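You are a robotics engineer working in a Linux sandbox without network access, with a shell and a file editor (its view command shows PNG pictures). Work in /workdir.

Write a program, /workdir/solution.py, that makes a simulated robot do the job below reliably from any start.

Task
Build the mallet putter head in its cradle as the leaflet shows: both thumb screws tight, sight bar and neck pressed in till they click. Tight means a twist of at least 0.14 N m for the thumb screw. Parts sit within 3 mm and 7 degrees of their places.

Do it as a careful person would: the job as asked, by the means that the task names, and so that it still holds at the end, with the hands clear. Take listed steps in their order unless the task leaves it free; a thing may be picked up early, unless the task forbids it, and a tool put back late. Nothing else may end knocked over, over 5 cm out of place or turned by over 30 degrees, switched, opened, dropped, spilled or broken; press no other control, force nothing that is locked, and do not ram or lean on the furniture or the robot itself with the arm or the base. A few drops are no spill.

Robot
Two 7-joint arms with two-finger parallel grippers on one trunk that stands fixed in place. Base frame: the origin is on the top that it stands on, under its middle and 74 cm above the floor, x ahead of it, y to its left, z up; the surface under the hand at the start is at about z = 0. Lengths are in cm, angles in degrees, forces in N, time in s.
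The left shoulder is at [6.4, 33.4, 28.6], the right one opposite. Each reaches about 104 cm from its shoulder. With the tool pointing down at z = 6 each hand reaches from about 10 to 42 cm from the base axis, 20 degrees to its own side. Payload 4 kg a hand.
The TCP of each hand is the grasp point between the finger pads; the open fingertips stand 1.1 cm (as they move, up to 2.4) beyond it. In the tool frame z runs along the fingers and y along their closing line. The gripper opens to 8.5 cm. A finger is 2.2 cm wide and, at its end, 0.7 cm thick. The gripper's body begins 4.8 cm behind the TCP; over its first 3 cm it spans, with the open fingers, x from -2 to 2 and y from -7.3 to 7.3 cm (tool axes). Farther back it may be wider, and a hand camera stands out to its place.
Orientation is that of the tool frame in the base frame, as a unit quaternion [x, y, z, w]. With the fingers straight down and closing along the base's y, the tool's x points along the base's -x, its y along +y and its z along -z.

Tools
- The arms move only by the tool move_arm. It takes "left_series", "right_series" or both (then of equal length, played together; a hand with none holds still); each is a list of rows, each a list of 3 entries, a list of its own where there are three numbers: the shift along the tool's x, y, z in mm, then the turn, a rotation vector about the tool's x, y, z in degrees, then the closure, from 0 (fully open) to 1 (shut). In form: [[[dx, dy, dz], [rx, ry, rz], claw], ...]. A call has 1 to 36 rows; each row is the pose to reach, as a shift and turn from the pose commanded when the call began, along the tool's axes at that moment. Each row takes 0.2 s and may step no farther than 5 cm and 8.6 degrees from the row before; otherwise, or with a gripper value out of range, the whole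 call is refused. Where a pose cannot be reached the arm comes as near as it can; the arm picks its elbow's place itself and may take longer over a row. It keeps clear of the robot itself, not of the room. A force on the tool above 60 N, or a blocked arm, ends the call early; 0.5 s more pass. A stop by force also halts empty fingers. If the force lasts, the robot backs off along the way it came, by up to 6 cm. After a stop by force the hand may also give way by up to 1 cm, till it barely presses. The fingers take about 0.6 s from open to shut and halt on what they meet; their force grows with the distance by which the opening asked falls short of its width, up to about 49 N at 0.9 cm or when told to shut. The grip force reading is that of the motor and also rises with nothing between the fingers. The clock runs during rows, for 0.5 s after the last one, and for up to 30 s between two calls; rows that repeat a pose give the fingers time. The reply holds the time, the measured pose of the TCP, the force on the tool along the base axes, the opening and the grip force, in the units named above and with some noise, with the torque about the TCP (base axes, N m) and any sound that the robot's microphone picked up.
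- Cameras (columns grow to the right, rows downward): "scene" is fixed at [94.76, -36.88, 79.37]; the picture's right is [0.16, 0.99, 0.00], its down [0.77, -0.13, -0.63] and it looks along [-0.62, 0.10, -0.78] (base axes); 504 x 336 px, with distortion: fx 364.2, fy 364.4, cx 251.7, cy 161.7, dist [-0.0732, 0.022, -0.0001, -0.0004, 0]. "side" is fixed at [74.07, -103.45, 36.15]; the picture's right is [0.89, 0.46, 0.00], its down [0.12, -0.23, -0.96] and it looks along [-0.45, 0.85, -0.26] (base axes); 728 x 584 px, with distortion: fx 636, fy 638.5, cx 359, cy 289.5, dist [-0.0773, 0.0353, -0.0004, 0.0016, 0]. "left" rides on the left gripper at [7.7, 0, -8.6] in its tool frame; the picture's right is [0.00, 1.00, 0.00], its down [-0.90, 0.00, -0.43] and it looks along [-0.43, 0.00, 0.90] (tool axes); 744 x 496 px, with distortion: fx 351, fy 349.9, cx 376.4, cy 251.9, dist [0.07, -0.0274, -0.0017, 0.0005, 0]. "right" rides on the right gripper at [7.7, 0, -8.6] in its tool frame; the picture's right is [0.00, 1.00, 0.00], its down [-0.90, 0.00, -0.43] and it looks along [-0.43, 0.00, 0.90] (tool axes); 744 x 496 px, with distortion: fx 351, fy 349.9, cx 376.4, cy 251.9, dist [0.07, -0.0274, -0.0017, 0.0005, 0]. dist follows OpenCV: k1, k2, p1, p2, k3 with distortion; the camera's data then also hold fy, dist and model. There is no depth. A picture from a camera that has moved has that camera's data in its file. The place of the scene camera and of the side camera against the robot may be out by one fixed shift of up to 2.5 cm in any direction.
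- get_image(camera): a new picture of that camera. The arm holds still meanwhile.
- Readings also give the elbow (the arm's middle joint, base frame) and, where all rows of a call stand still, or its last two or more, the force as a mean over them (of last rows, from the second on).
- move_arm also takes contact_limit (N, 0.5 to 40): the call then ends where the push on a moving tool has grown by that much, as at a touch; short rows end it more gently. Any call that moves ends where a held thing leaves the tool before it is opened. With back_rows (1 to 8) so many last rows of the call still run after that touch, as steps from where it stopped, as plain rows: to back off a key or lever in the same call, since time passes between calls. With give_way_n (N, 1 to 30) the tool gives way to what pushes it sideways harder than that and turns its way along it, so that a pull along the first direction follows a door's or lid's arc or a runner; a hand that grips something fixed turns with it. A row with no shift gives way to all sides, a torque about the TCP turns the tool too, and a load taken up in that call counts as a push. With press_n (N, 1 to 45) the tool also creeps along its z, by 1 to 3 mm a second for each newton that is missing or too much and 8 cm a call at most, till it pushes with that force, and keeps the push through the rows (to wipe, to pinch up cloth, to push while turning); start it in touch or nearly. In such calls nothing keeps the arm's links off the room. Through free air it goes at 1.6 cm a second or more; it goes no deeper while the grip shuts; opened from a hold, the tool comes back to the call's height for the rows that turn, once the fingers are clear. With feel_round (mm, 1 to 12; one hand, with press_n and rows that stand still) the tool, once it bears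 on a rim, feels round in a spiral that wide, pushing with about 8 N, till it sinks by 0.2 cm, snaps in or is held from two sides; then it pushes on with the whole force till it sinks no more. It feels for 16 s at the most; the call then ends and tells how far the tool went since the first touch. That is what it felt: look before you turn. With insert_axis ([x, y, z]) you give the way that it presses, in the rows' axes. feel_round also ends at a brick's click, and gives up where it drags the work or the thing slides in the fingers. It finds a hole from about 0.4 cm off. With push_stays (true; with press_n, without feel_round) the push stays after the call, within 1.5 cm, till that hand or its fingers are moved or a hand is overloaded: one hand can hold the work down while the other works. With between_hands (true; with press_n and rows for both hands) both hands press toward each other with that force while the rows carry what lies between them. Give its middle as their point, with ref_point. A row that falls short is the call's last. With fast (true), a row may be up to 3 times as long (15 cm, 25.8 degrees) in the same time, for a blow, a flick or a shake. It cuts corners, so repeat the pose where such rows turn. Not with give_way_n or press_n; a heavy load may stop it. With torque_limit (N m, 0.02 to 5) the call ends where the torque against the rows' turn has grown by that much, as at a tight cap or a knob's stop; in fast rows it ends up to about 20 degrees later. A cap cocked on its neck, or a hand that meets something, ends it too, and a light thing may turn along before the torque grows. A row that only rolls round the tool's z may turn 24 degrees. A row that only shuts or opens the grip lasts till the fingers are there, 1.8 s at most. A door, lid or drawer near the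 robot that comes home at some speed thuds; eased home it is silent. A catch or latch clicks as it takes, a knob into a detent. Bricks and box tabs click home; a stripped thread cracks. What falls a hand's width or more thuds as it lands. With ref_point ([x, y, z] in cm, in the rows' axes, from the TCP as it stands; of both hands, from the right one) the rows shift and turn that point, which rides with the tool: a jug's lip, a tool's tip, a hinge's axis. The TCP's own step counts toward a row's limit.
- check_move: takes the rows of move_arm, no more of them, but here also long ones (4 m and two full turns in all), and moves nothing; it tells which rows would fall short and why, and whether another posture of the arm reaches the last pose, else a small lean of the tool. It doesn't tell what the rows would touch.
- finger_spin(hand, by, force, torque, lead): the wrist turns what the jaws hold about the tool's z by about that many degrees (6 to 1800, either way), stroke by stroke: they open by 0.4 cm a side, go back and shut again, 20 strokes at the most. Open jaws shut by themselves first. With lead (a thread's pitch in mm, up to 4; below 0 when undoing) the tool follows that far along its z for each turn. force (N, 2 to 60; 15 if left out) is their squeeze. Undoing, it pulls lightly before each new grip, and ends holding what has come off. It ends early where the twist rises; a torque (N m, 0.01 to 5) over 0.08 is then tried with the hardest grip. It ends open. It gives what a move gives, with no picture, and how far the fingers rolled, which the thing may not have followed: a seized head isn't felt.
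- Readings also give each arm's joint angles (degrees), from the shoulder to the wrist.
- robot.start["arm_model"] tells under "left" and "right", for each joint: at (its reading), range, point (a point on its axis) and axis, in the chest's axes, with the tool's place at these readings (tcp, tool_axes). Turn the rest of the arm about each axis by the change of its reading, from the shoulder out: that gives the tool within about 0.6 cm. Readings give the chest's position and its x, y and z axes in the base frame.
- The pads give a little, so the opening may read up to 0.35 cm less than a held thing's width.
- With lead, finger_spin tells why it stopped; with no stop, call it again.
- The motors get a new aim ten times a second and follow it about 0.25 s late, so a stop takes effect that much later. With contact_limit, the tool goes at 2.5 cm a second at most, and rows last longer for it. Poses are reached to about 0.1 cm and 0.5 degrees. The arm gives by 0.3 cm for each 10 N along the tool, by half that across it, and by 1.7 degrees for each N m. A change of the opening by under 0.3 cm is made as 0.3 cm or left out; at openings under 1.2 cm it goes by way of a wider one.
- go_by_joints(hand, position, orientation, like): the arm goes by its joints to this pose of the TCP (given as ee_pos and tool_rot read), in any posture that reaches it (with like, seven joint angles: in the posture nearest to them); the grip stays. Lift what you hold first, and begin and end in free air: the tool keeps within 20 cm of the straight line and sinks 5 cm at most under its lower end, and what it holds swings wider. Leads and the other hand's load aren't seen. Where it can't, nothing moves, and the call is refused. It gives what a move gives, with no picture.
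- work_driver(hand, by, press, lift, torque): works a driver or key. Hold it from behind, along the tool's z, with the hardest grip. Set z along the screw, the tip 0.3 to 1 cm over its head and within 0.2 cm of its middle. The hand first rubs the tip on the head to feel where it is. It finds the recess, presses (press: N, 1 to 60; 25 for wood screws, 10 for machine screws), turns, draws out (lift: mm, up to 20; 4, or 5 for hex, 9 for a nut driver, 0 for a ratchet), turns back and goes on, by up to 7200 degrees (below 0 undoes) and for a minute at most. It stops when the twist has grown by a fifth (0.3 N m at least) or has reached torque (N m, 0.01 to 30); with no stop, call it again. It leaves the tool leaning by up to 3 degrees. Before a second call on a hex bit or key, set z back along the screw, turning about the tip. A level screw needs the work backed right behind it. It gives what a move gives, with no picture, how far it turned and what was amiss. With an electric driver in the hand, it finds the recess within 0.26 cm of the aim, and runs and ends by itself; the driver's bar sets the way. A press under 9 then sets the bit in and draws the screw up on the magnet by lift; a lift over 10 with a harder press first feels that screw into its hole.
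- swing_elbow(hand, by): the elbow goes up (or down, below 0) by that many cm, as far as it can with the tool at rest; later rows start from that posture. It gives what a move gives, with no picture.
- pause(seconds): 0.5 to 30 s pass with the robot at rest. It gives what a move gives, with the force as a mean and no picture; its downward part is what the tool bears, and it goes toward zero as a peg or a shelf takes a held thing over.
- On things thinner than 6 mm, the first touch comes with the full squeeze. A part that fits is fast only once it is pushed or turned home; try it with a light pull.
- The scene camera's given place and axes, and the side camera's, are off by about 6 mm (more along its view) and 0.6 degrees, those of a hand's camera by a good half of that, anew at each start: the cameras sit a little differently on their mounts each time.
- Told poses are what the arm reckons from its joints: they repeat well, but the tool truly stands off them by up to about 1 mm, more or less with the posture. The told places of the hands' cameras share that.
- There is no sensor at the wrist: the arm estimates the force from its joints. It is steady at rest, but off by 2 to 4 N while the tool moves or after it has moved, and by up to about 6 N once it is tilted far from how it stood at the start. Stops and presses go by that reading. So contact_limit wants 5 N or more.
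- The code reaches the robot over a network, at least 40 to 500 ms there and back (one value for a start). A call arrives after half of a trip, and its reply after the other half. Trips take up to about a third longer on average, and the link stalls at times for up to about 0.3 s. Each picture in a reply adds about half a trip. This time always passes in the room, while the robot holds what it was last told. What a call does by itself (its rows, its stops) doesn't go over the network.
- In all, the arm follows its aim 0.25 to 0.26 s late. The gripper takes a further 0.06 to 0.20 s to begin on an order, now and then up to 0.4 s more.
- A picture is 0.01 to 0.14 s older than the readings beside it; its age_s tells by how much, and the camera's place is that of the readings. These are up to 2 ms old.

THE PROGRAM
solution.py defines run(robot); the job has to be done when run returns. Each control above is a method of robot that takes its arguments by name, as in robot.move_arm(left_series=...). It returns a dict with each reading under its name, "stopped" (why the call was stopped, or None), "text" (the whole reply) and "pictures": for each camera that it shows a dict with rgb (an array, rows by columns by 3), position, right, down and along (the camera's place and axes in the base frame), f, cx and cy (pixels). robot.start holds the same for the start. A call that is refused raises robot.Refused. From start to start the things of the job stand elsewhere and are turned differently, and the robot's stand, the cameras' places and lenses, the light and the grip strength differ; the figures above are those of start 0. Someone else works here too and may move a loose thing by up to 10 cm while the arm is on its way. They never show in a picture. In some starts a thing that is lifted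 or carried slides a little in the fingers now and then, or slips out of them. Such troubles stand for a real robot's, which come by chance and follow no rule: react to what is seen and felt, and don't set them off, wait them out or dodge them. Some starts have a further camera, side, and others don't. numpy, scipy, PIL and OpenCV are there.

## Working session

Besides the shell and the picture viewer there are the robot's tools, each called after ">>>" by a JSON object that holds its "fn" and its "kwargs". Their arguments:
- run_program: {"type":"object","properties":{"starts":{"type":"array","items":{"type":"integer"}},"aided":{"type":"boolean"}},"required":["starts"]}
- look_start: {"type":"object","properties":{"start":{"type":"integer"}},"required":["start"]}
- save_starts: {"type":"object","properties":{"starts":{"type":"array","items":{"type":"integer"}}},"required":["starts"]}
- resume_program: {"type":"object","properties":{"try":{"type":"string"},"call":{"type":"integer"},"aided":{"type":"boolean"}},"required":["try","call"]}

Start 0 reads:
time: 0.0
left_ee_pos: [45.32, -7.63, 34.84]
left_tool_rot: [0.001, 1.0, 0.0, 0.001]
left_force: [0.0, 0.0, 0.0]
left_ft_torque: [0.0, 0.0, 0.0]
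left_opening: 8.51
left_finger_force: 0.2
left_joint angles: [45.9, 36.9, 0.3, 46.6, -0.2, 96.5, 134.4]
left_elbow: [24.01, 15.2, 62.21]
right_ee_pos: [42.14, -46.45, 28.93]
right_tool_rot: [0.0, 1.0, 0.0, 0.001]
right_force: [0.0, 0.0, 0.0]
right_ft_torque: [0.0, 0.0, 0.0]
right_opening: 8.51
right_finger_force: 0.1
right_joint angles: [27.0, 17.8, 63.1, 97.9, -16.4, 74.4, -140.5]
right_elbow: [18.29, -27.72, 68.5]
chest position: [-0.0, -0.02, 28.59]
chest axes: [[1.0, 0.0, 0.0], [0.0, 1.0, 0.0], [0.0, 0.0, 1.0]]
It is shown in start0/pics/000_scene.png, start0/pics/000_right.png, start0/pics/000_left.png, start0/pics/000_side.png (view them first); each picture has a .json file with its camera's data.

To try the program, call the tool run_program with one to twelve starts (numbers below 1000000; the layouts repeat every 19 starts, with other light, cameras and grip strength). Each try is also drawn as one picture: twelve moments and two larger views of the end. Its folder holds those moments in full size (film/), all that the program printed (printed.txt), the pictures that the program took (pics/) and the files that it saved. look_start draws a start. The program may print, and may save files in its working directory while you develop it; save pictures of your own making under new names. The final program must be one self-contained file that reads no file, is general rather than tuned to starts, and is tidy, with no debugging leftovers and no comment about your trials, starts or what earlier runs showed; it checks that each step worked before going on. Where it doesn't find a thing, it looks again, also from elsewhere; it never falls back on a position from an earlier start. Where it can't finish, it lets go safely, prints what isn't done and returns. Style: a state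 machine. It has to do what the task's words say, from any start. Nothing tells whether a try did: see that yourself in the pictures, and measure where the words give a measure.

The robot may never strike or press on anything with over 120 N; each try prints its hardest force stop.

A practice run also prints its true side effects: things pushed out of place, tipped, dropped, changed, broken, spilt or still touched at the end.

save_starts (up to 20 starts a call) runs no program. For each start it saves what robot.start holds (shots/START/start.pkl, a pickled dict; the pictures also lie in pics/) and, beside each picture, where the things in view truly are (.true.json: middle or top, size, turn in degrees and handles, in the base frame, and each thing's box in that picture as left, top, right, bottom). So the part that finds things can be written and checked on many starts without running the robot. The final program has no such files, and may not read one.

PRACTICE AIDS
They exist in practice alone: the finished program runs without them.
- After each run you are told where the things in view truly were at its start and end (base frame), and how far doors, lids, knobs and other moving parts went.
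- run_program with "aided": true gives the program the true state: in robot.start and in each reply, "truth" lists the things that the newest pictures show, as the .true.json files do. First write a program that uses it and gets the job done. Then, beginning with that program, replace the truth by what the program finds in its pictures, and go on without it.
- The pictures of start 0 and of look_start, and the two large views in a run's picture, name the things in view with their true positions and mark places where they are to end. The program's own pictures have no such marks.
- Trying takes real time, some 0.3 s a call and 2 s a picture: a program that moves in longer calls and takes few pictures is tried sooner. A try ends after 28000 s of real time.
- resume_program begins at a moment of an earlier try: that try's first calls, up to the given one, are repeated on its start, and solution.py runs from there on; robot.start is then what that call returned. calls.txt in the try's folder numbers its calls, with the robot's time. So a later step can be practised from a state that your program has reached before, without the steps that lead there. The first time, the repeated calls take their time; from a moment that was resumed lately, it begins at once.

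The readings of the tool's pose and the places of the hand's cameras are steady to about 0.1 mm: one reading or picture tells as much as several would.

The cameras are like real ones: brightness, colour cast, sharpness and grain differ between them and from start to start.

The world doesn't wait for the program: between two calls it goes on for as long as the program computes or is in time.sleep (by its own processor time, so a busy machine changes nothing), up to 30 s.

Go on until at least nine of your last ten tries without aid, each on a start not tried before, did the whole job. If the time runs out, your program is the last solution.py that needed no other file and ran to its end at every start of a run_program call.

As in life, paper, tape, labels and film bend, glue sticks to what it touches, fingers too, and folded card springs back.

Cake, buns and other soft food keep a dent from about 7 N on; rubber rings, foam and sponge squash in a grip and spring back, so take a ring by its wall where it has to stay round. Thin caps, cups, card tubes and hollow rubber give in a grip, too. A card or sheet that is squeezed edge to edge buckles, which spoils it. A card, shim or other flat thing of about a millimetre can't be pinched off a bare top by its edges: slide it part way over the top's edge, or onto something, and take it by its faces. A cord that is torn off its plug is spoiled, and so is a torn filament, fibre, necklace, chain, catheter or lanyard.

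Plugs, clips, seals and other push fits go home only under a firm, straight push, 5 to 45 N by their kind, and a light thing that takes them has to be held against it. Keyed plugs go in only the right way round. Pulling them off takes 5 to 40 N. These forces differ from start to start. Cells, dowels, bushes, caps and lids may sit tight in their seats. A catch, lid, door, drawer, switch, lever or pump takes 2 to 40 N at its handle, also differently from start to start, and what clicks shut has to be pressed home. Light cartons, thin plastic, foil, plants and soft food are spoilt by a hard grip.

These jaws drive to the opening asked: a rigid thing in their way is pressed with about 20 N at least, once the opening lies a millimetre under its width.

```bash
cd /workdir; ls -laR . | head -60; cat start0/pics/*.json; nproc; free -g; python3 -V
```

```text
.:
total 16
drwxr-xr-x  4 agent agent 4096 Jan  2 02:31 .
drwxr-xr-x 22 root  root  4096 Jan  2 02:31 ..
drwxr-xr-x  2 agent agent 4096 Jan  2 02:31 pics
drwxr-xr-x  3 agent agent 4096 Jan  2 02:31 start0

./pics:
total 8
drwxr-xr-x 2 agent agent 4096 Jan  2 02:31 .
drwxr-xr-x 4 agent agent 4096 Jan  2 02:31 ..

./start0:
total 12
drwxr-xr-x 3 agent agent 4096 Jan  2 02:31 .
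drwxr-xr-x 4 agent agent 4096 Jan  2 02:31 ..
drwxr-xr-x 2 agent agent 4096 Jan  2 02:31 pics

./start0/pics:
total 1788
drwxr-xr-x 2 agent agent   4096 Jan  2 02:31 .
drwxr-xr-x 3 agent agent   4096 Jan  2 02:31 ..
-rw-r--r-- 1 agent agent    271 Jan  1  1970 000_left.json
-rw-r--r-- 1 agent agent 444396 Jan  1  1970 000_left.png
-rw-r--r-- 1 agent agent    271 Jan  1  1970 000_right.json
-rw-r--r-- 1 agent agent 509481 Jan  1  1970 000_right.png
-rw-r--r-- 1 agent agent    272 Jan  1  1970 000_scene.json
-rw-r--r-- 1 agent agent 259155 Jan  1  1970 000_scene.png
-rw-r--r-- 1 agent agent    275 Jan  1  1970 000_side.json
-rw-r--r-- 1 agent agent 582408 Jan  1  1970 000_side.png
{"position": [37.64, -7.58, 43.48], "right": [0.0012, 1.0, -0.0014], "down": [0.9021, -0.0005, 0.4315], "along": [0.4315, -0.0018, -0.9021], "f": 351.0, "cx": 376.4, "cy": 251.9, "fy": 349.9, "dist": [0.07, -0.0274, -0.0017, 0.0005, 0], "model": "radial", "age_s": 0.128}{"position": [34.46, -46.5, 37.56], "right": [-0.0008, 1.0, -0.0018], "down": [0.9023, 0.0015, 0.4312], "along": [0.4312, -0.0013, -0.9023], "f": 351.0, "cx": 376.4, "cy": 251.9, "fy": 349.9, "dist": [0.07, -0.0274, -0.0017, 0.0005, 0], "model": "radial", "age_s": 0.121}{"position": [94.76, -36.88, 79.37], "right": [0.161, 0.9869, 0.0], "down": [0.7678, -0.1253, -0.6283], "along": [-0.6201, 0.1012, -0.778], "f": 364.2, "cx": 251.7, "cy": 161.7, "fy": 364.4, "dist": [-0.0732, 0.022, -0.0001, -0.0004, 0], "model": "radial", "age_s": 0.116}{"position": [74.07, -103.45, 36.15], "right": [0.8858, 0.4641, 0.0], "down": [0.1222, -0.2333, -0.9647], "along": [-0.4477, 0.8545, -0.2633], "f": 636.0, "cx": 359.0, "cy": 289.5, "fy": 638.5, "dist": [-0.0773, 0.0353, -0.0004, 0.0016, 0], "model": "radial", "age_s": 0.094}2
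               total        used        free      shared  buff/cache   available
Mem:               3           0           3           0           0           3
Swap:              0           0           0
Python 3.13.15
```

View /workdir/start0/pics/000_scene.png

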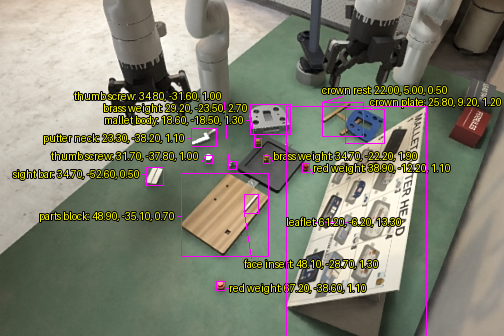

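View /workdir/start0/pics/000_right.png

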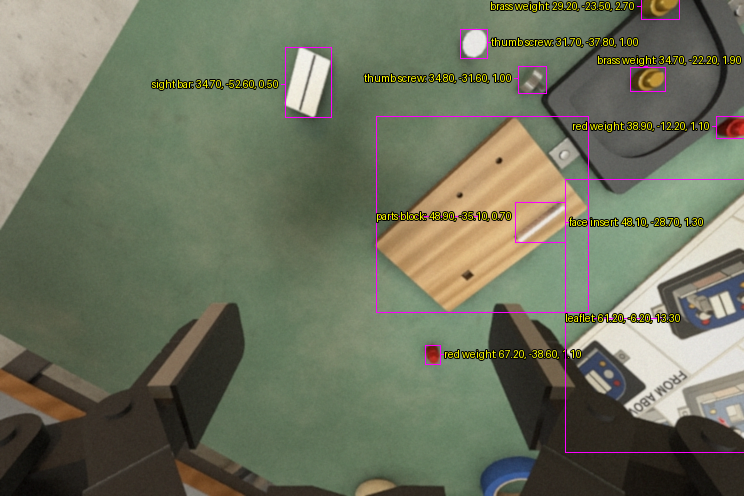

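View /workdir/start0/pics/000_left.png

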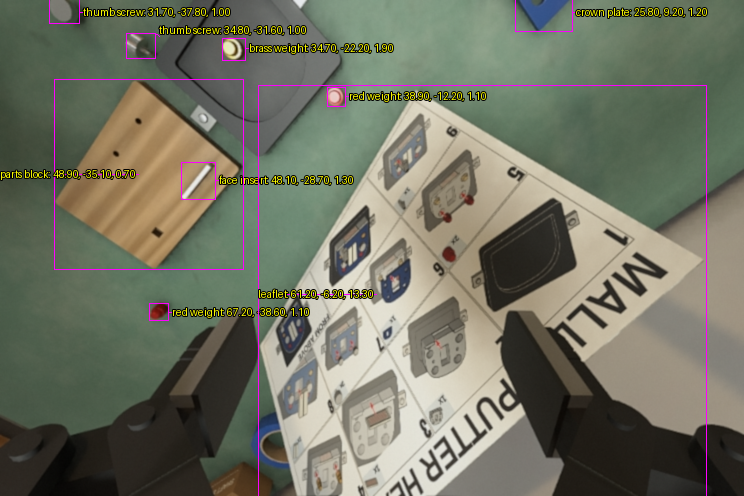

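View /workdir/start0/pics/000_side.png

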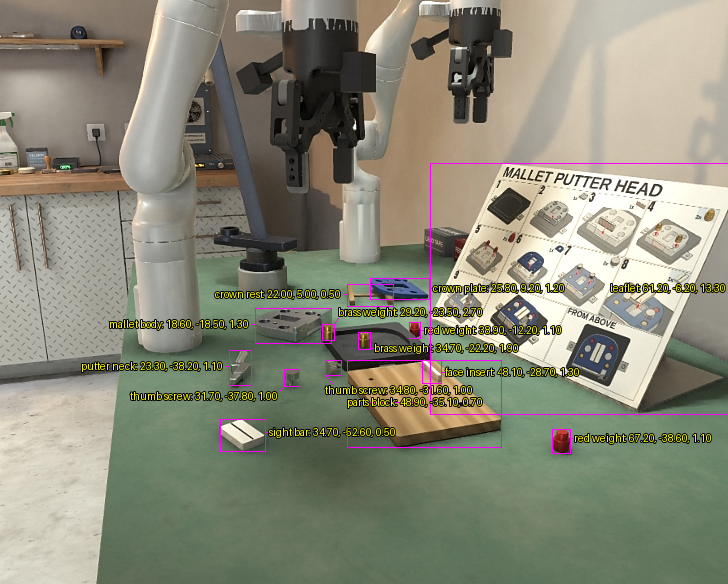

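>>> {"fn": "save_starts", "kwargs": {"starts": [0,1,2,3,4,5,6,7,8,9,10,11,12,13,14,15,16,17,18]}}

```text
shots/0: start.pkl, pics/000_scene.true.json, pics/000_right.true.json, pics/000_left.true.json, pics/000_side.true.json
shots/1: start.pkl, pics/000_scene.true.json, pics/000_right.true.json, pics/000_left.true.json, pics/000_side.true.json
shots/2: start.pkl, pics/000_scene.true.json, pics/000_right.true.json, pics/000_left.true.json, pics/000_side.true.json
shots/3: start.pkl, pics/000_scene.true.json, pics/000_right.true.json, pics/000_left.true.json, pics/000_side.true.json
shots/4: start.pkl, pics/000_scene.true.json, pics/000_right.true.json, pics/000_left.true.json, pics/000_side.true.json
shots/5: start.pkl, pics/000_scene.true.json, pics/000_right.true.json, pics/000_left.true.json, pics/000_side.true.json
shots/6: start.pkl, pics/000_scene.true.json, pics/000_right.true.json, pics/000_left.true.json, pics/000_side.true.json
shots/7: start.pkl, pics/000_scene.true.json, pics/000_right.true.json, pics/000_left.true.json, pics/000_side.true.json
shots/8: start.pkl, pics/000_scene.true.json, pics/000_right.true.json, pics/000_left.true.json, pics/000_side.true.json
shots/9: start.pkl, pics/000_scene.true.json, pics/000_right.true.json, pics/000_left.true.json, pics/000_side.true.json
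shots/10: start.pkl, pics/000_scene.true.json, pics/000_right.true.json, pics/000_left.true.json, pics/000_side.true.json
shots/11: start.pkl, pics/000_scene.true.json, pics/000_right.true.json, pics/000_left.true.json, pics/000_side.true.json
shots/12: start.pkl, pics/000_scene.true.json, pics/000_right.true.json, pics/000_left.true.json, pics/000_side.true.json
shots/13: start.pkl, pics/000_scene.true.json, pics/000_right.true.json, pics/000_left.true.json, pics/000_side.true.json
shots/14: start.pkl, pics/000_scene.true.json, pics/000_right.true.json, pics/000_left.true.json, pics/000_side.true.json
shots/15: start.pkl, pics/000_scene.true.json, pics/000_right.true.json, pics/000_left.true.json, pics/000_side.true.json
shots/16: start.pkl, pics/000_scene.true.json, pics/000_right.true.json, pics/000_left.true.json, pics/000_side.true.json
shots/17: start.pkl, pics/000_scene.true.json, pics/000_right.true.json, pics/000_left.true.json, pics/000_side.true.json
shots/18: start.pkl, pics/000_scene.true.json, pics/000_right.true.json, pics/000_left.true.json, pics/000_side.true.json
```

```bash
cd /workdir; ls -R shots/0; cat shots/0/pics/000_scene.true.json; echo; python3 -c "
import pickle
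s=pickle.load(open('shots/0/start.pkl','rb'))
for k,v in s.items():
    if k=='pictures':
        for c,p in v.items(): print(c,{a:(b if a!='rgb' else b.shape) for a,b in p.items()})
    else: print(k,':',v)
"; pip list 2>/dev/null
```

```text
shots/0:
pics
start.pkl

shots/0/pics:
000_left.json
000_left.png
000_left.true.json
000_right.json
000_right.png
000_right.true.json
000_scene.json
000_scene.png
000_scene.true.json
000_side.json
000_side.png
000_side.true.json
{"time_s": 0.0, "things": [{"name": "mallet body", "centre": [18.6, -18.5, 1.3], "size": [11.2, 10.2, 2.6], "yaw": 90.0, "tilt": 0, "foot_top_z": [0.0, 2.6], "box": [250, 104, 290, 134]}, {"name": "face insert", "centre": [48.1, -28.7, 1.3], "size": [5.4, 0.5, 2.2], "yaw": -45.0, "tilt": 0, "foot_top_z": [0.2, 2.4], "box": [244, 194, 258, 213]}, {"name": "brass weight", "centre": [34.7, -22.2, 1.9], "size": [1.8, 1.8, 2.2], "yaw": 34.0, "tilt": 0, "foot_top_z": [0.8, 3.0], "box": [263, 155, 269, 163]}, {"name": "brass weight", "centre": [29.2, -23.5, 2.7], "size": [1.8, 1.8, 2.2], "yaw": 97.0, "tilt": 0, "foot_top_z": [1.6, 3.8], "box": [254, 138, 261, 147]}, {"name": "red weight", "centre": [67.2, -38.6, 1.1], "size": [1.8, 1.8, 2.2], "yaw": 92.0, "tilt": 0, "foot_top_z": [0.0, 2.2], "box": [216, 281, 225, 290]}, {"name": "red weight", "centre": [38.9, -12.2, 1.1], "size": [1.8, 1.8, 2.2], "yaw": -117.0, "tilt": 0, "foot_top_z": [0.0, 2.2], "box": [302, 163, 309, 172]}, {"name": "crown plate", "centre": [25.8, 9.2, 1.2], "size": [11.2, 9.4, 0.8], "yaw": 137.0, "tilt": 8, "foot_top_z": [0.0, 2.4], "box": [345, 109, 384, 143]}, {"name": "thumb screw", "centre": [34.8, -31.6, 1.0], "size": [2.0, 2.0, 2.0], "yaw": -32.0, "tilt": 90, "foot_top_z": [-0.4, 2.4], "box": [228, 161, 236, 169]}, {"name": "thumb screw",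 "centre": [31.7, -37.8, 1.0], "size": [2.0, 2.0, 2.0], "yaw": -50.0, "tilt": 0, "foot_top_z": [0.0, 2.1], "box": [205, 155, 212, 163]}, {"name": "sight bar", "centre": [34.7, -52.6, 0.5], "size": [2.9, 5.1, 1.0], "yaw": 68.0, "tilt": 0, "foot_top_z": [0.0, 1.0], "box": [146, 167, 163, 185]}, {"name": "putter neck", "centre": [23.3, -38.2, 1.1], "size": [2.2, 2.7, 8.2], "yaw": 163.0, "tilt": 90, "foot_top_z": [0.0, 2.2], "box": [191, 128, 216, 146]}, {"name": "leaflet", "centre": [61.2, -6.2, 13.3], "size": [42.0, 19.3, 26.5], "yaw": -32.0, "tilt": 0, "foot_top_z": [0.0, 26.5], "box": [286, 106, 426, 342]}, {"name": "parts block", "centre": [48.9, -35.1, 0.7], "size": [19.0, 13.0, 1.4], "yaw": -45.0, "tilt": 0, "foot_top_z": [0.0, 1.4], "box": [181, 173, 268, 256]}, {"name": "crown rest", "centre": [22.0, 5.0, 0.5], "size": [12.4, 8.2, 1.0], "yaw": -59.0, "tilt": 0, "foot_top_z": [0.0, 1.0], "box": [322, 102, 363, 136]}]}
stopped : None
text : time: 0.0
left_ee_pos: [45.32, -7.63, 34.84]
left_tool_rot: [0.001, 1.0, 0.0, 0.001]
left_force: [0.0, 0.0, 0.0]
left_ft_torque: [0.0, 0.0, 0.0]
left_opening: 8.51
left_finger_force: 0.2
left_joint angles: [45.9, 36.9, 0.3, 46.6, -0.2, 96.5, 134.4]
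left_elbow: [24.01, 15.2, 62.21]
right_ee_pos: [42.14, -46.45, 28.93]
right_tool_rot: [0.0, 1.0, 0.0, 0.001]
right_force: [0.0, 0.0, 0.0]
right_ft_torque: [0.0, 0.0, 0.0]
right_opening: 8.51
right_finger_force: 0.1
right_joint angles: [27.0, 17.8, 63.1, 97.9, -16.4, 74.4, -140.5]
right_elbow: [18.29, -27.72, 68.5]
chest position: [-0.0, -0.02, 28.59]
chest axes: [[1.0, 0.0, 0.0], [0.0, 1.0, 0.0], [0.0, 0.0, 1.0]]
time : 0.0
left_ee_pos : [45.32, -7.63, 34.84]
left_tool_rot : [0.001, 1.0, 0.0, 0.001]
left_force : [0.0, 0.0, 0.0]
left_ft_torque : [0.0, 0.0, 0.0]
left_opening : 8.51
left_finger_force : 0.2
left_joint angles : [45.9, 36.9, 0.3, 46.6, -0.2, 96.5, 134.4]
left_elbow : [24.01, 15.2, 62.21]
right_ee_pos : [42.14, -46.45, 28.93]
right_tool_rot : [0.0, 1.0, 0.0, 0.001]
right_force : [0.0, 0.0, 0.0]
right_ft_torque : [0.0, 0.0, 0.0]
right_opening : 8.51
right_finger_force : 0.1
right_joint angles : [27.0, 17.8, 63.1, 97.9, -16.4, 74.4, -140.5]
right_elbow : [18.29, -27.72, 68.5]
chest position : [-0.0, -0.02, 28.59]
chest axes : [[1.0, 0.0, 0.0], [0.0, 1.0, 0.0], [0.0, 0.0, 1.0]]
scene {'position': array([ 94.76, -36.88,  79.37]), 'right': array([0.161 , 0.9869, 0.    ]), 'down': array([ 0.7678, -0.1253, -0.6283]), 'along': array([-0.6201,  0.1012, -0.778 ]), 'f': 364.2, 'cx': 251.7, 'cy': 161.7, 'fy': 364.4, 'dist': array([-0.0732,  0.022 , -0.0001, -0.0004,  0.    ]), 'model': 'radial', 'age_s': 0.116, 'rgb': (336, 504, 3)}
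right {'position': array([ 34.46, -46.5 ,  37.56]), 'right': array([-8.0e-04,  1.0e+00, -1.8e-03]), 'down': array([0.9023, 0.0015, 0.4312]), 'along': array([ 0.4312, -0.0013, -0.9023]), 'f': 351.0, 'cx': 376.4, 'cy': 251.9, 'fy': 349.9, 'dist': array([ 0.07  , -0.0274, -0.0017,  0.0005,  0.    ]), 'model': 'radial', 'age_s': 0.121, 'rgb': (496, 744, 3)}
left {'position': array([37.64, -7.58, 43.48]), 'right': array([ 0.0012,  1.    , -0.0014]), 'down': array([ 9.021e-01, -5.000e-04,  4.315e-01]), 'along': array([ 0.4315, -0.0018, -0.9021]), 'f': 351.0, 'cx': 376.4, 'cy': 251.9, 'fy': 349.9, 'dist': array([ 0.07  , -0.0274, -0.0017,  0.0005,  0.    ]), 'model': 'radial', 'age_s': 0.128, 'rgb': (496, 744, 3)}
side {'position': array([  74.07, -103.45,   36.15]), 'right': array([0.8858, 0.4641, 0.    ]), 'down': array([ 0.1222, -0.2333, -0.9647]), 'along': array([-0.4477,  0.8545, -0.2633]), 'f': 636.0, 'cx': 359.0, 'cy': 289.5, 'fy': 638.5, 'dist': array([-0.0773,  0.0353, -0.0004,  0.0016,  0.    ]), 'model': 'radial', 'age_s': 0.094, 'rgb': (584, 728, 3)}
arm_model : {'left': {'at': [45.93, 36.88, 0.3, 46.6, -0.16, 96.46, 134.36], 'range': [[-175.0, 175.0], [-126.0, 126.0], [-175.0, 175.0], [2.0, 145.0], [-175.0, 175.0], [-117.0, 117.0], [-175.0, 175.0]], 'point': [[6.0, 33.0, -12.83], [6.39, 33.37, 0.0], [15.63, 24.75, 16.83], [23.95, 15.23, 33.66], [37.96, -0.04, 36.02], [45.29, -7.59, 37.23], [45.3, -7.61, 20.48]], 'axis': [[0.0, 0.0, -1.0], [0.7185, 0.6955, 0.0], [0.4174, -0.4312, 0.7999], [0.7156, 0.6986, 0.0032], [0.6938, -0.7112, 0.1136], [0.7158, 0.6983, 0.0004], [0.001, -0.0005, -1.0]], 'slides': [False, False, False, False, False, False, False], 'tcp': [45.31, -7.61, 6.28], 'tool_axes': [[-1.0, 0.0012, -0.001], [0.0012, 1.0, -0.0005], [0.001, -0.0005, -1.0]]},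 'right': {'at': [26.98, 17.79, 63.09, 97.9, -16.44, 74.4, -140.49], 'range': [[-175.0, 175.0], [-126.0, 126.0], [-175.0, 175.0], [2.0, 145.0], [-175.0, 175.0], [-117.0, 117.0], [-175.0, 175.0]], 'point': [[6.0, -33.0, -12.83], [6.24, -33.48, 0.0], [12.26, -31.13, 20.04], [18.34, -27.71, 39.89], [34.19, -39.98, 34.14], [42.08, -46.46, 31.3], [42.11, -46.45, 14.56]], 'axis': [[0.0, 0.0, 1.0], [-0.4536, 0.8912, 0.0], [-0.2723, -0.1386, -0.9522], [0.5515, 0.7885, -0.2725], [-0.7436, 0.6126, 0.2678], [0.6359, 0.7718, 0.0002], [-0.001, 0.0005, 1.0]], 'slides': [False, False, False, False, False, False, False], 'tcp': [42.12, -46.46, 0.35], 'tool_axes': [[-1.0, -0.0005, -0.001], [-0.0005, 1.0, -0.0005], [0.001, -0.0005, -1.0]]}}
```

```bash
cd /workdir; mkdir -p tmp; python3 -c "
from PIL import Image
im=Image.open('shots/0/pics/000_side.png'); print(im.size)
im.crop((420,150,728,420)).resize((1232,1080),Image.LANCZOS).save('tmp/a.png')
import numpy as np
ims=[Image.open(f'shots/{i}/pics/000_scene.png') for i in range(19)]
print([i.size for i in ims])
print([Image.open(f'shots/{i}/pics/000_right.png').size for i in range(19)])
print([Image.open(f'shots/{i}/pics/000_side.png').size for i in range(19)])
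W=Image.new('RGB',(504*3,336*3))
for k in range(9): W.paste(ims[k+1].resize((504,336)),((k%3)*504,(k//3)*336))
W.save('tmp/b.png')
"
```

```text
(728, 584)
[(504, 336), (504, 336), (504, 336), (504, 336), (504, 336), (504, 336), (504, 336), (504, 336), (504, 336), (504, 336), (504, 336), (504, 336), (504, 336), (504, 336), (504, 336), (504, 336), (504, 336), (504, 336), (504, 336)]
[(744, 496), (744, 496), (744, 496), (744, 496), (744, 496), (744, 496), (744, 496), (744, 496), (744, 496), (744, 496), (744, 496), (744, 496), (744, 496), (744, 496), (744, 496), (744, 496), (744, 496), (744, 496), (744, 496)]
[(728, 584), (728, 584), (728, 584), (728, 584), (728, 584), (728, 584), (728, 584), (728, 584), (728, 584), (728, 584), (728, 584), (728, 584), (728, 584), (728, 584), (728, 584), (728, 584), (728, 584), (728, 584), (728, 584)]
```

View /workdir/tmp/a.png

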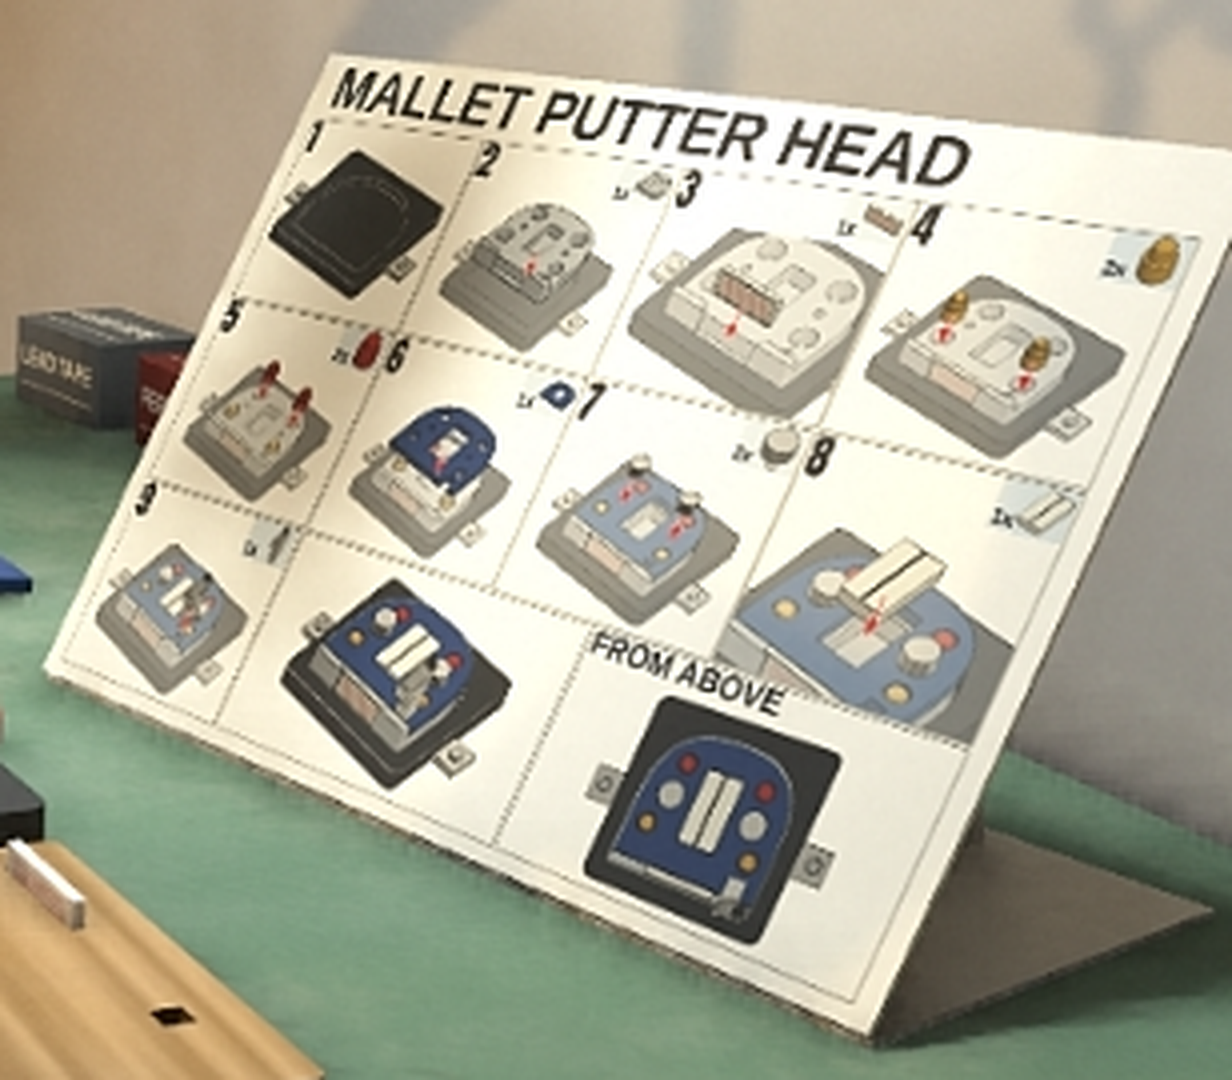

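View /workdir/tmp/b.png

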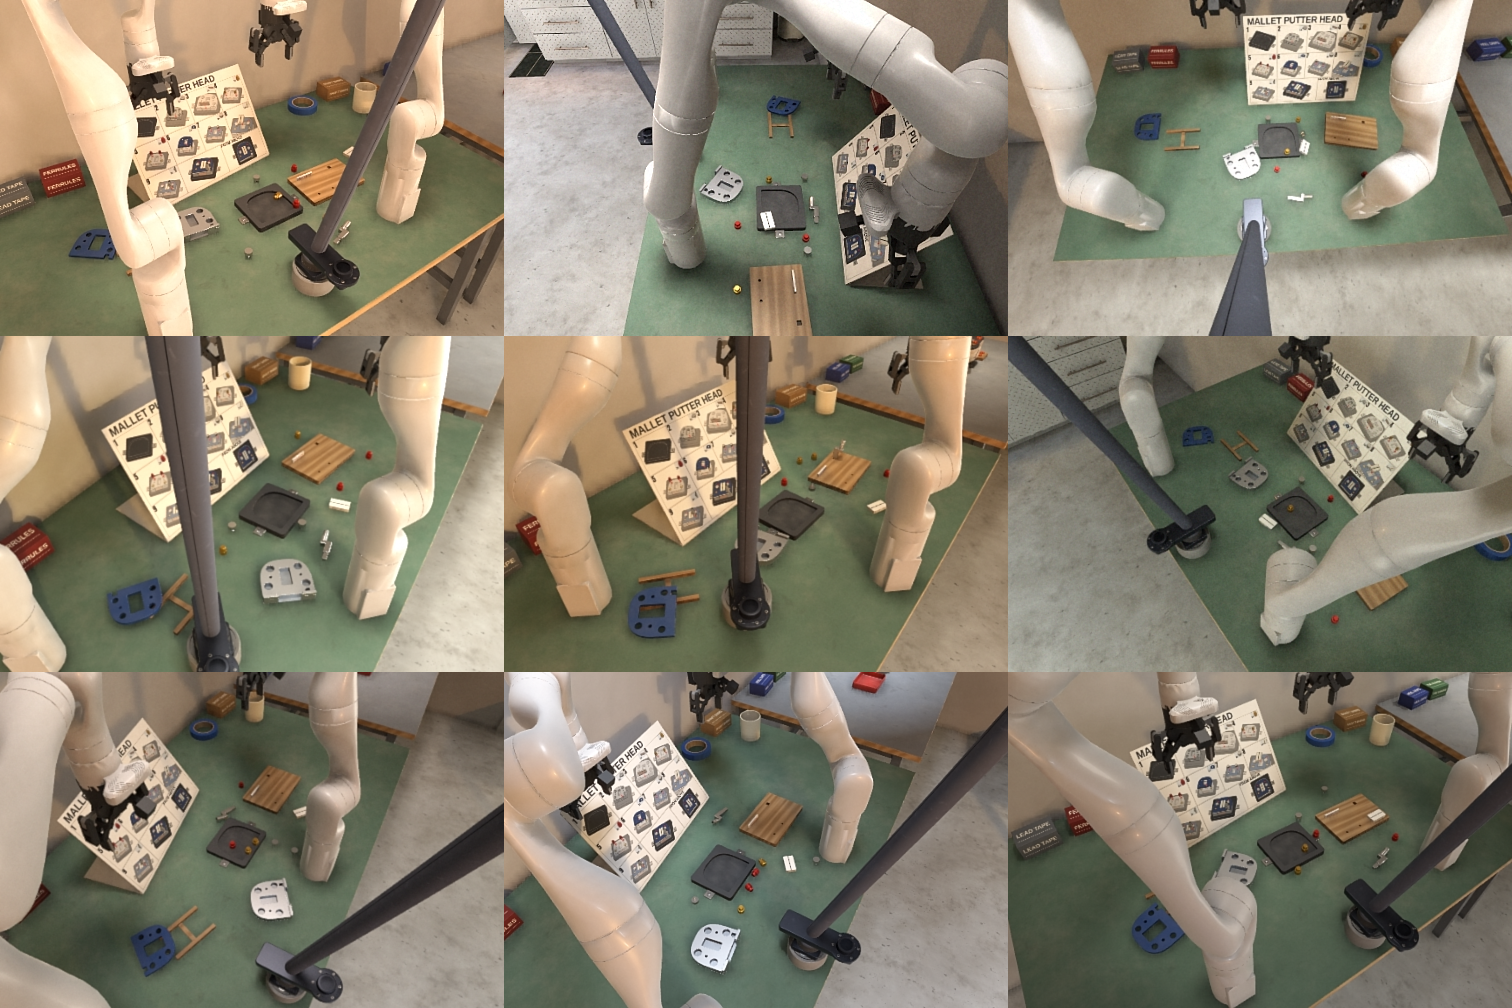

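```bash
cd /workdir; python3 -c "
from PIL import Image
ims=[Image.open(f'shots/{i}/pics/000_side.png') for i in range(19)]
W=Image.new('RGB',(728*2,584*2))
for k,i in enumerate([1,2,3,5]): W.paste(ims[i],((k%2)*728,(k//2)*584))
W.save('tmp/b.png')
ims=[Image.open(f'shots/{i}/pics/000_scene.png') for i in range(19)]
W=Image.new('RGB',(504*3,336*3))
for k in range(9): W.paste(ims[k+10].resize((504,336)),((k%3)*504,(k//3)*336))
W.save('tmp/a.png')
"
```

```text
(no output)
```

View /workdir/tmp/b.png

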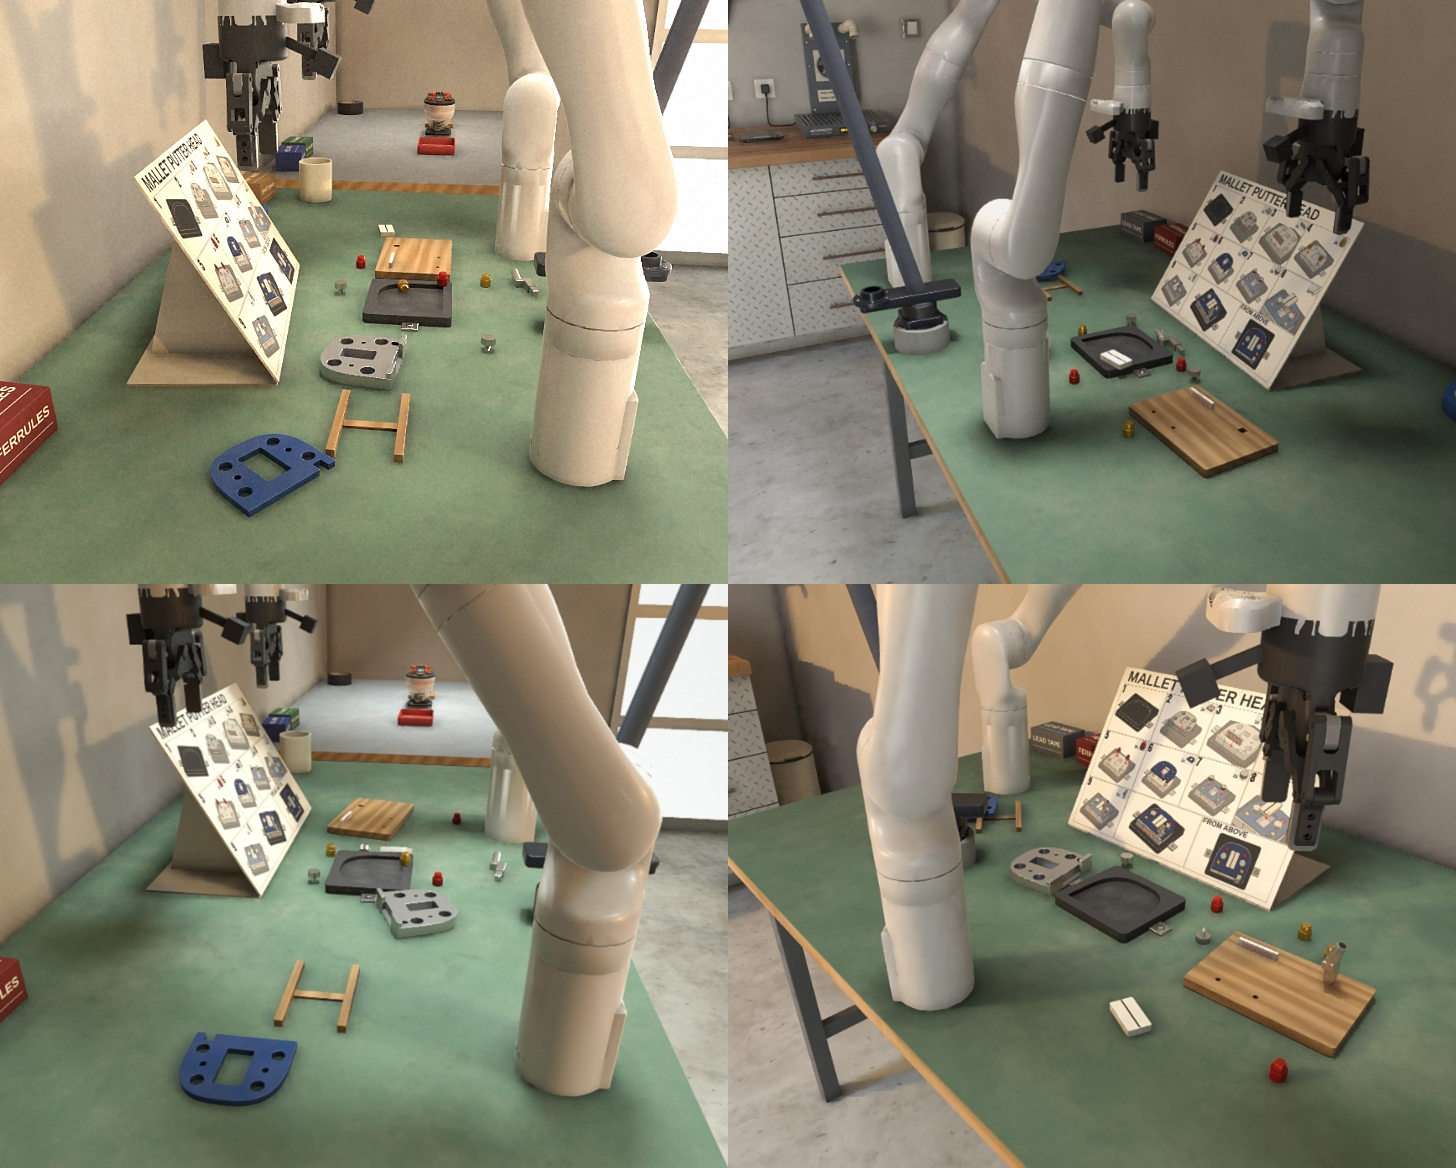

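View /workdir/tmp/a.png

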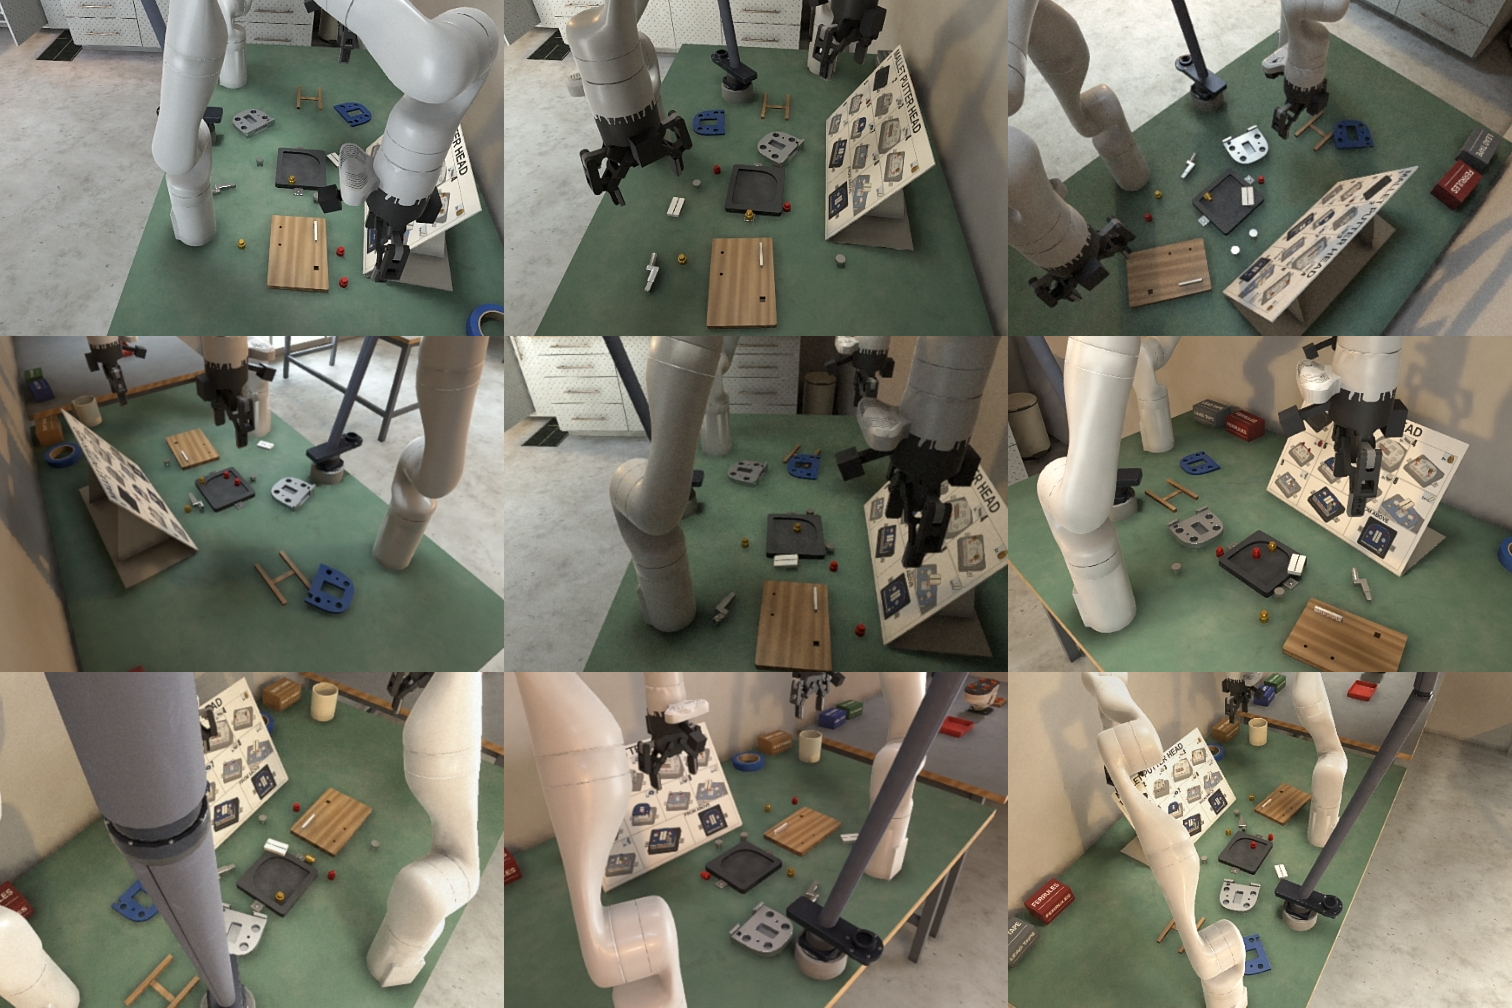

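>>> {"fn": "look_start", "kwargs": {"start": 5}}

```text
time: 0.0
left_ee_pos: [54.19, -4.16, 29.43]
left_tool_rot: [0.0, 1.0, 0.0, 0.0]
left_force: [0.0, 0.0, 0.0]
left_ft_torque: [0.0, 0.0, 0.0]
left_opening: 8.53
left_finger_force: 0.0
left_joint angles: [35.6, 44.7, -5.5, 42.1, 3.9, 93.3, 140.7]
left_elbow: [30.28, 16.19, 58.5]
right_ee_pos: [40.65, -46.3, 29.39]
right_tool_rot: [0.0, 1.0, 0.0, 0.0]
right_force: [0.0, 0.0, 0.0]
right_ft_torque: [0.0, 0.0, 0.0]
right_opening: 8.53
right_finger_force: 0.1
right_joint angles: [22.2, 12.8, 53.8, 99.4, -10.8, 73.3, -145.9]
right_elbow: [15.4, -30.01, 69.51]
chest position: [0.0, 0.01, 28.59]
chest axes: [[1.0, -0.0002, 0.0], [0.0002, 1.0, 0.0], [0.0, 0.0, 1.0]]
pictures: runs/002_start5/pics/000_scene.png, runs/002_start5/pics/000_right.png, runs/002_start5/pics/000_left.png, runs/002_start5/pics/000_side.png
```

View /workdir/runs/002_start5/pics/000_side.png

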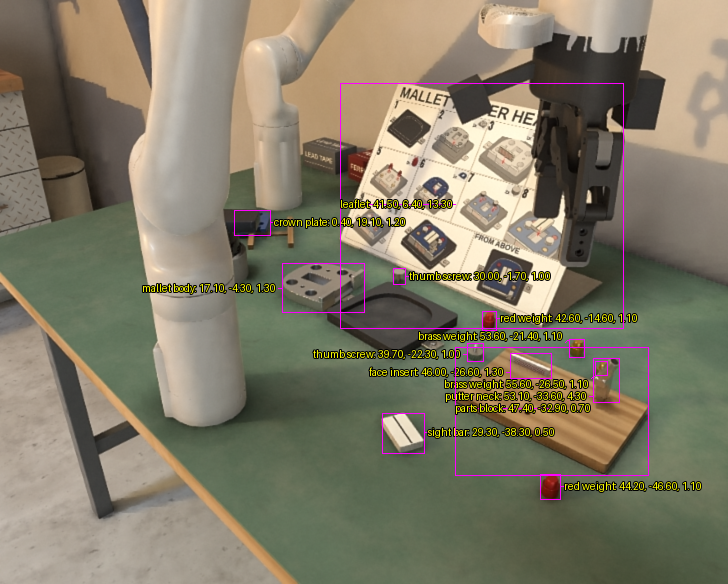

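```bash
cd /workdir; mkdir -p dev; cat > dev/xlib.py <<'EOF'
import numpy as np, pickle, time, json
from scipy.spatial.transform import Rotation as Rot
DOWN=np.diag([-1.,1,-1])
def Rz(a): return Rot.from_euler('z',a,degrees=True).as_matrix()
def Rv(v): return Rot.from_rotvec(np.asarray(v,float),degrees=True).as_matrix()
CAMP=np.array([7.7,0,-8.6]); CAMR=np.array([[0,1,0],[-0.902,0,-0.4316],[-0.4316,0,0.902]]).T
LOG=[]
class X:
    def __init__(s,robot):
        s.r=robot; s.last=robot.start; s.claw={'left':0.,'right':0.}; s.n=0
        for h in s.claw:
            o=s.last[h+'_opening']; s.claw[h]=0. if o>8.3 else (1.0 if s.last[h+'_finger_force']>10 else float(np.clip(1-o/8.5,0,1)))
    def pose(s,h):
        return np.array(s.last[h+'_ee_pos'],float),Rot.from_quat(s.last[h+'_tool_rot']).as_matrix()
    def go(s,h,p,R=None,claw=None,step=4.5,ang=8,hold=0,**kw):
        p0,R0=s.pose(h); p=np.array(p,float)
        if R is None: R=R0
        if claw is not None: s.claw[h]=claw
        rv=Rot.from_matrix(R0.T@R).as_rotvec(degrees=True); d=R0.T@(p-p0)
        n=int(max(1,np.ceil(np.linalg.norm(d)/step),np.ceil(np.linalg.norm(rv)/ang)))
        rows=[[list(d*10*k/n),list(rv*k/n),s.claw[h]] for k in range(1,n+1)]
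        rows+=[rows[-1]]*hold
        if len(rows)>36:
            s.go(h,(p+p0)/2,R0@Rv(rv/2),claw,step,ang,**kw); return s.go(h,p,R,claw,step,ang,hold,**kw)
        s.last=s.r.move_arm(**{h+'_series':rows},**kw)
        return s.last
    def rel(s,h,d,**kw):
        p,R=s.pose(h); return s.go(h,p+np.array(d,float),R,**kw)
    def show(s,h,tag=''):
        l=s.last; print(tag,'t',l['time'],h,l[h+'_ee_pos'],'F',l[h+'_force'],'T',l[h+'_ft_torque'],'open',l[h+'_opening'],l[h+'_finger_force'],'stop',l['stopped'],'q',l[h+'_joint angles'])
    def pic(s,cam,name=None):
        r=s.r.get_image(camera=cam); s.n+=1
        d={k:v for k,v in r.items()}
        pickle.dump(d,open(f'{name or "p%03d"%s.n}.pkl','wb'))
        return r
    def camgo(s,h,c,target,yaw):
        c=np.array(c,float); z=np.array(target,float)-c; z/=np.linalg.norm(z)
        x=Rz(yaw)@np.array([0,1.,0]); x-=z*(x@z); x/=np.linalg.norm(x)
        Rc=np.array([x,np.cross(z,x),z]).T
        R=Rc@CAMR.T; R=Rot.from_matrix(R).as_matrix()
        return s.go(h,c-R@CAMP,R)
EOF
cat > dev/e1.py <<'EOF'
def run(robot):
    x=X(robot)
    print([a for a in dir(robot) if not a.startswith('_')])
    r=x.go('left',[35,25,35]); print(r.keys(), r['pictures'].keys()); print(r['text'])
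    x.show('left')
    r=x.pic('left'); print(r.keys()); print(r['text'])
    h='right'
    # start 2: cradle near (30,-20)
    x.go(h,[32,-22,22],DOWN); x.show(h); x.pic(h)
    x.go(h,[31,-20,8],DOWN); x.show(h); x.pic(h)
    x.go(h,[40,-21,6],Rz(90)@DOWN); x.show(h); x.pic(h)
    x.go(h,[37,-32,5],Rz(90)@DOWN); x.show(h); x.pic(h)
    x.go(h,[32,-42,6],Rz(0)@DOWN); x.show(h); x.pic(h)
    x.go(h,[28,-47,12],Rz(0)@DOWN); x.show(h); x.pic(h)
    x.go(h,[20,-12,12],Rz(0)@DOWN); x.show(h); x.pic(h)
    x.go(h,[16,-12,7],Rz(180-90)@DOWN); x.show(h); x.pic(h)
    x.go(h,[30,-22,25],Rz(0)@DOWN); x.show(h)
    for c in (0.2,0.4,0.6,0.8,1.0,0):
        x.rel(h,[0,0,0],claw=c,hold=3); x.show(h,c); x.pic(h)
EOF
cat dev/xlib.py dev/e1.py > solution.py
```

```text
(no output)
```

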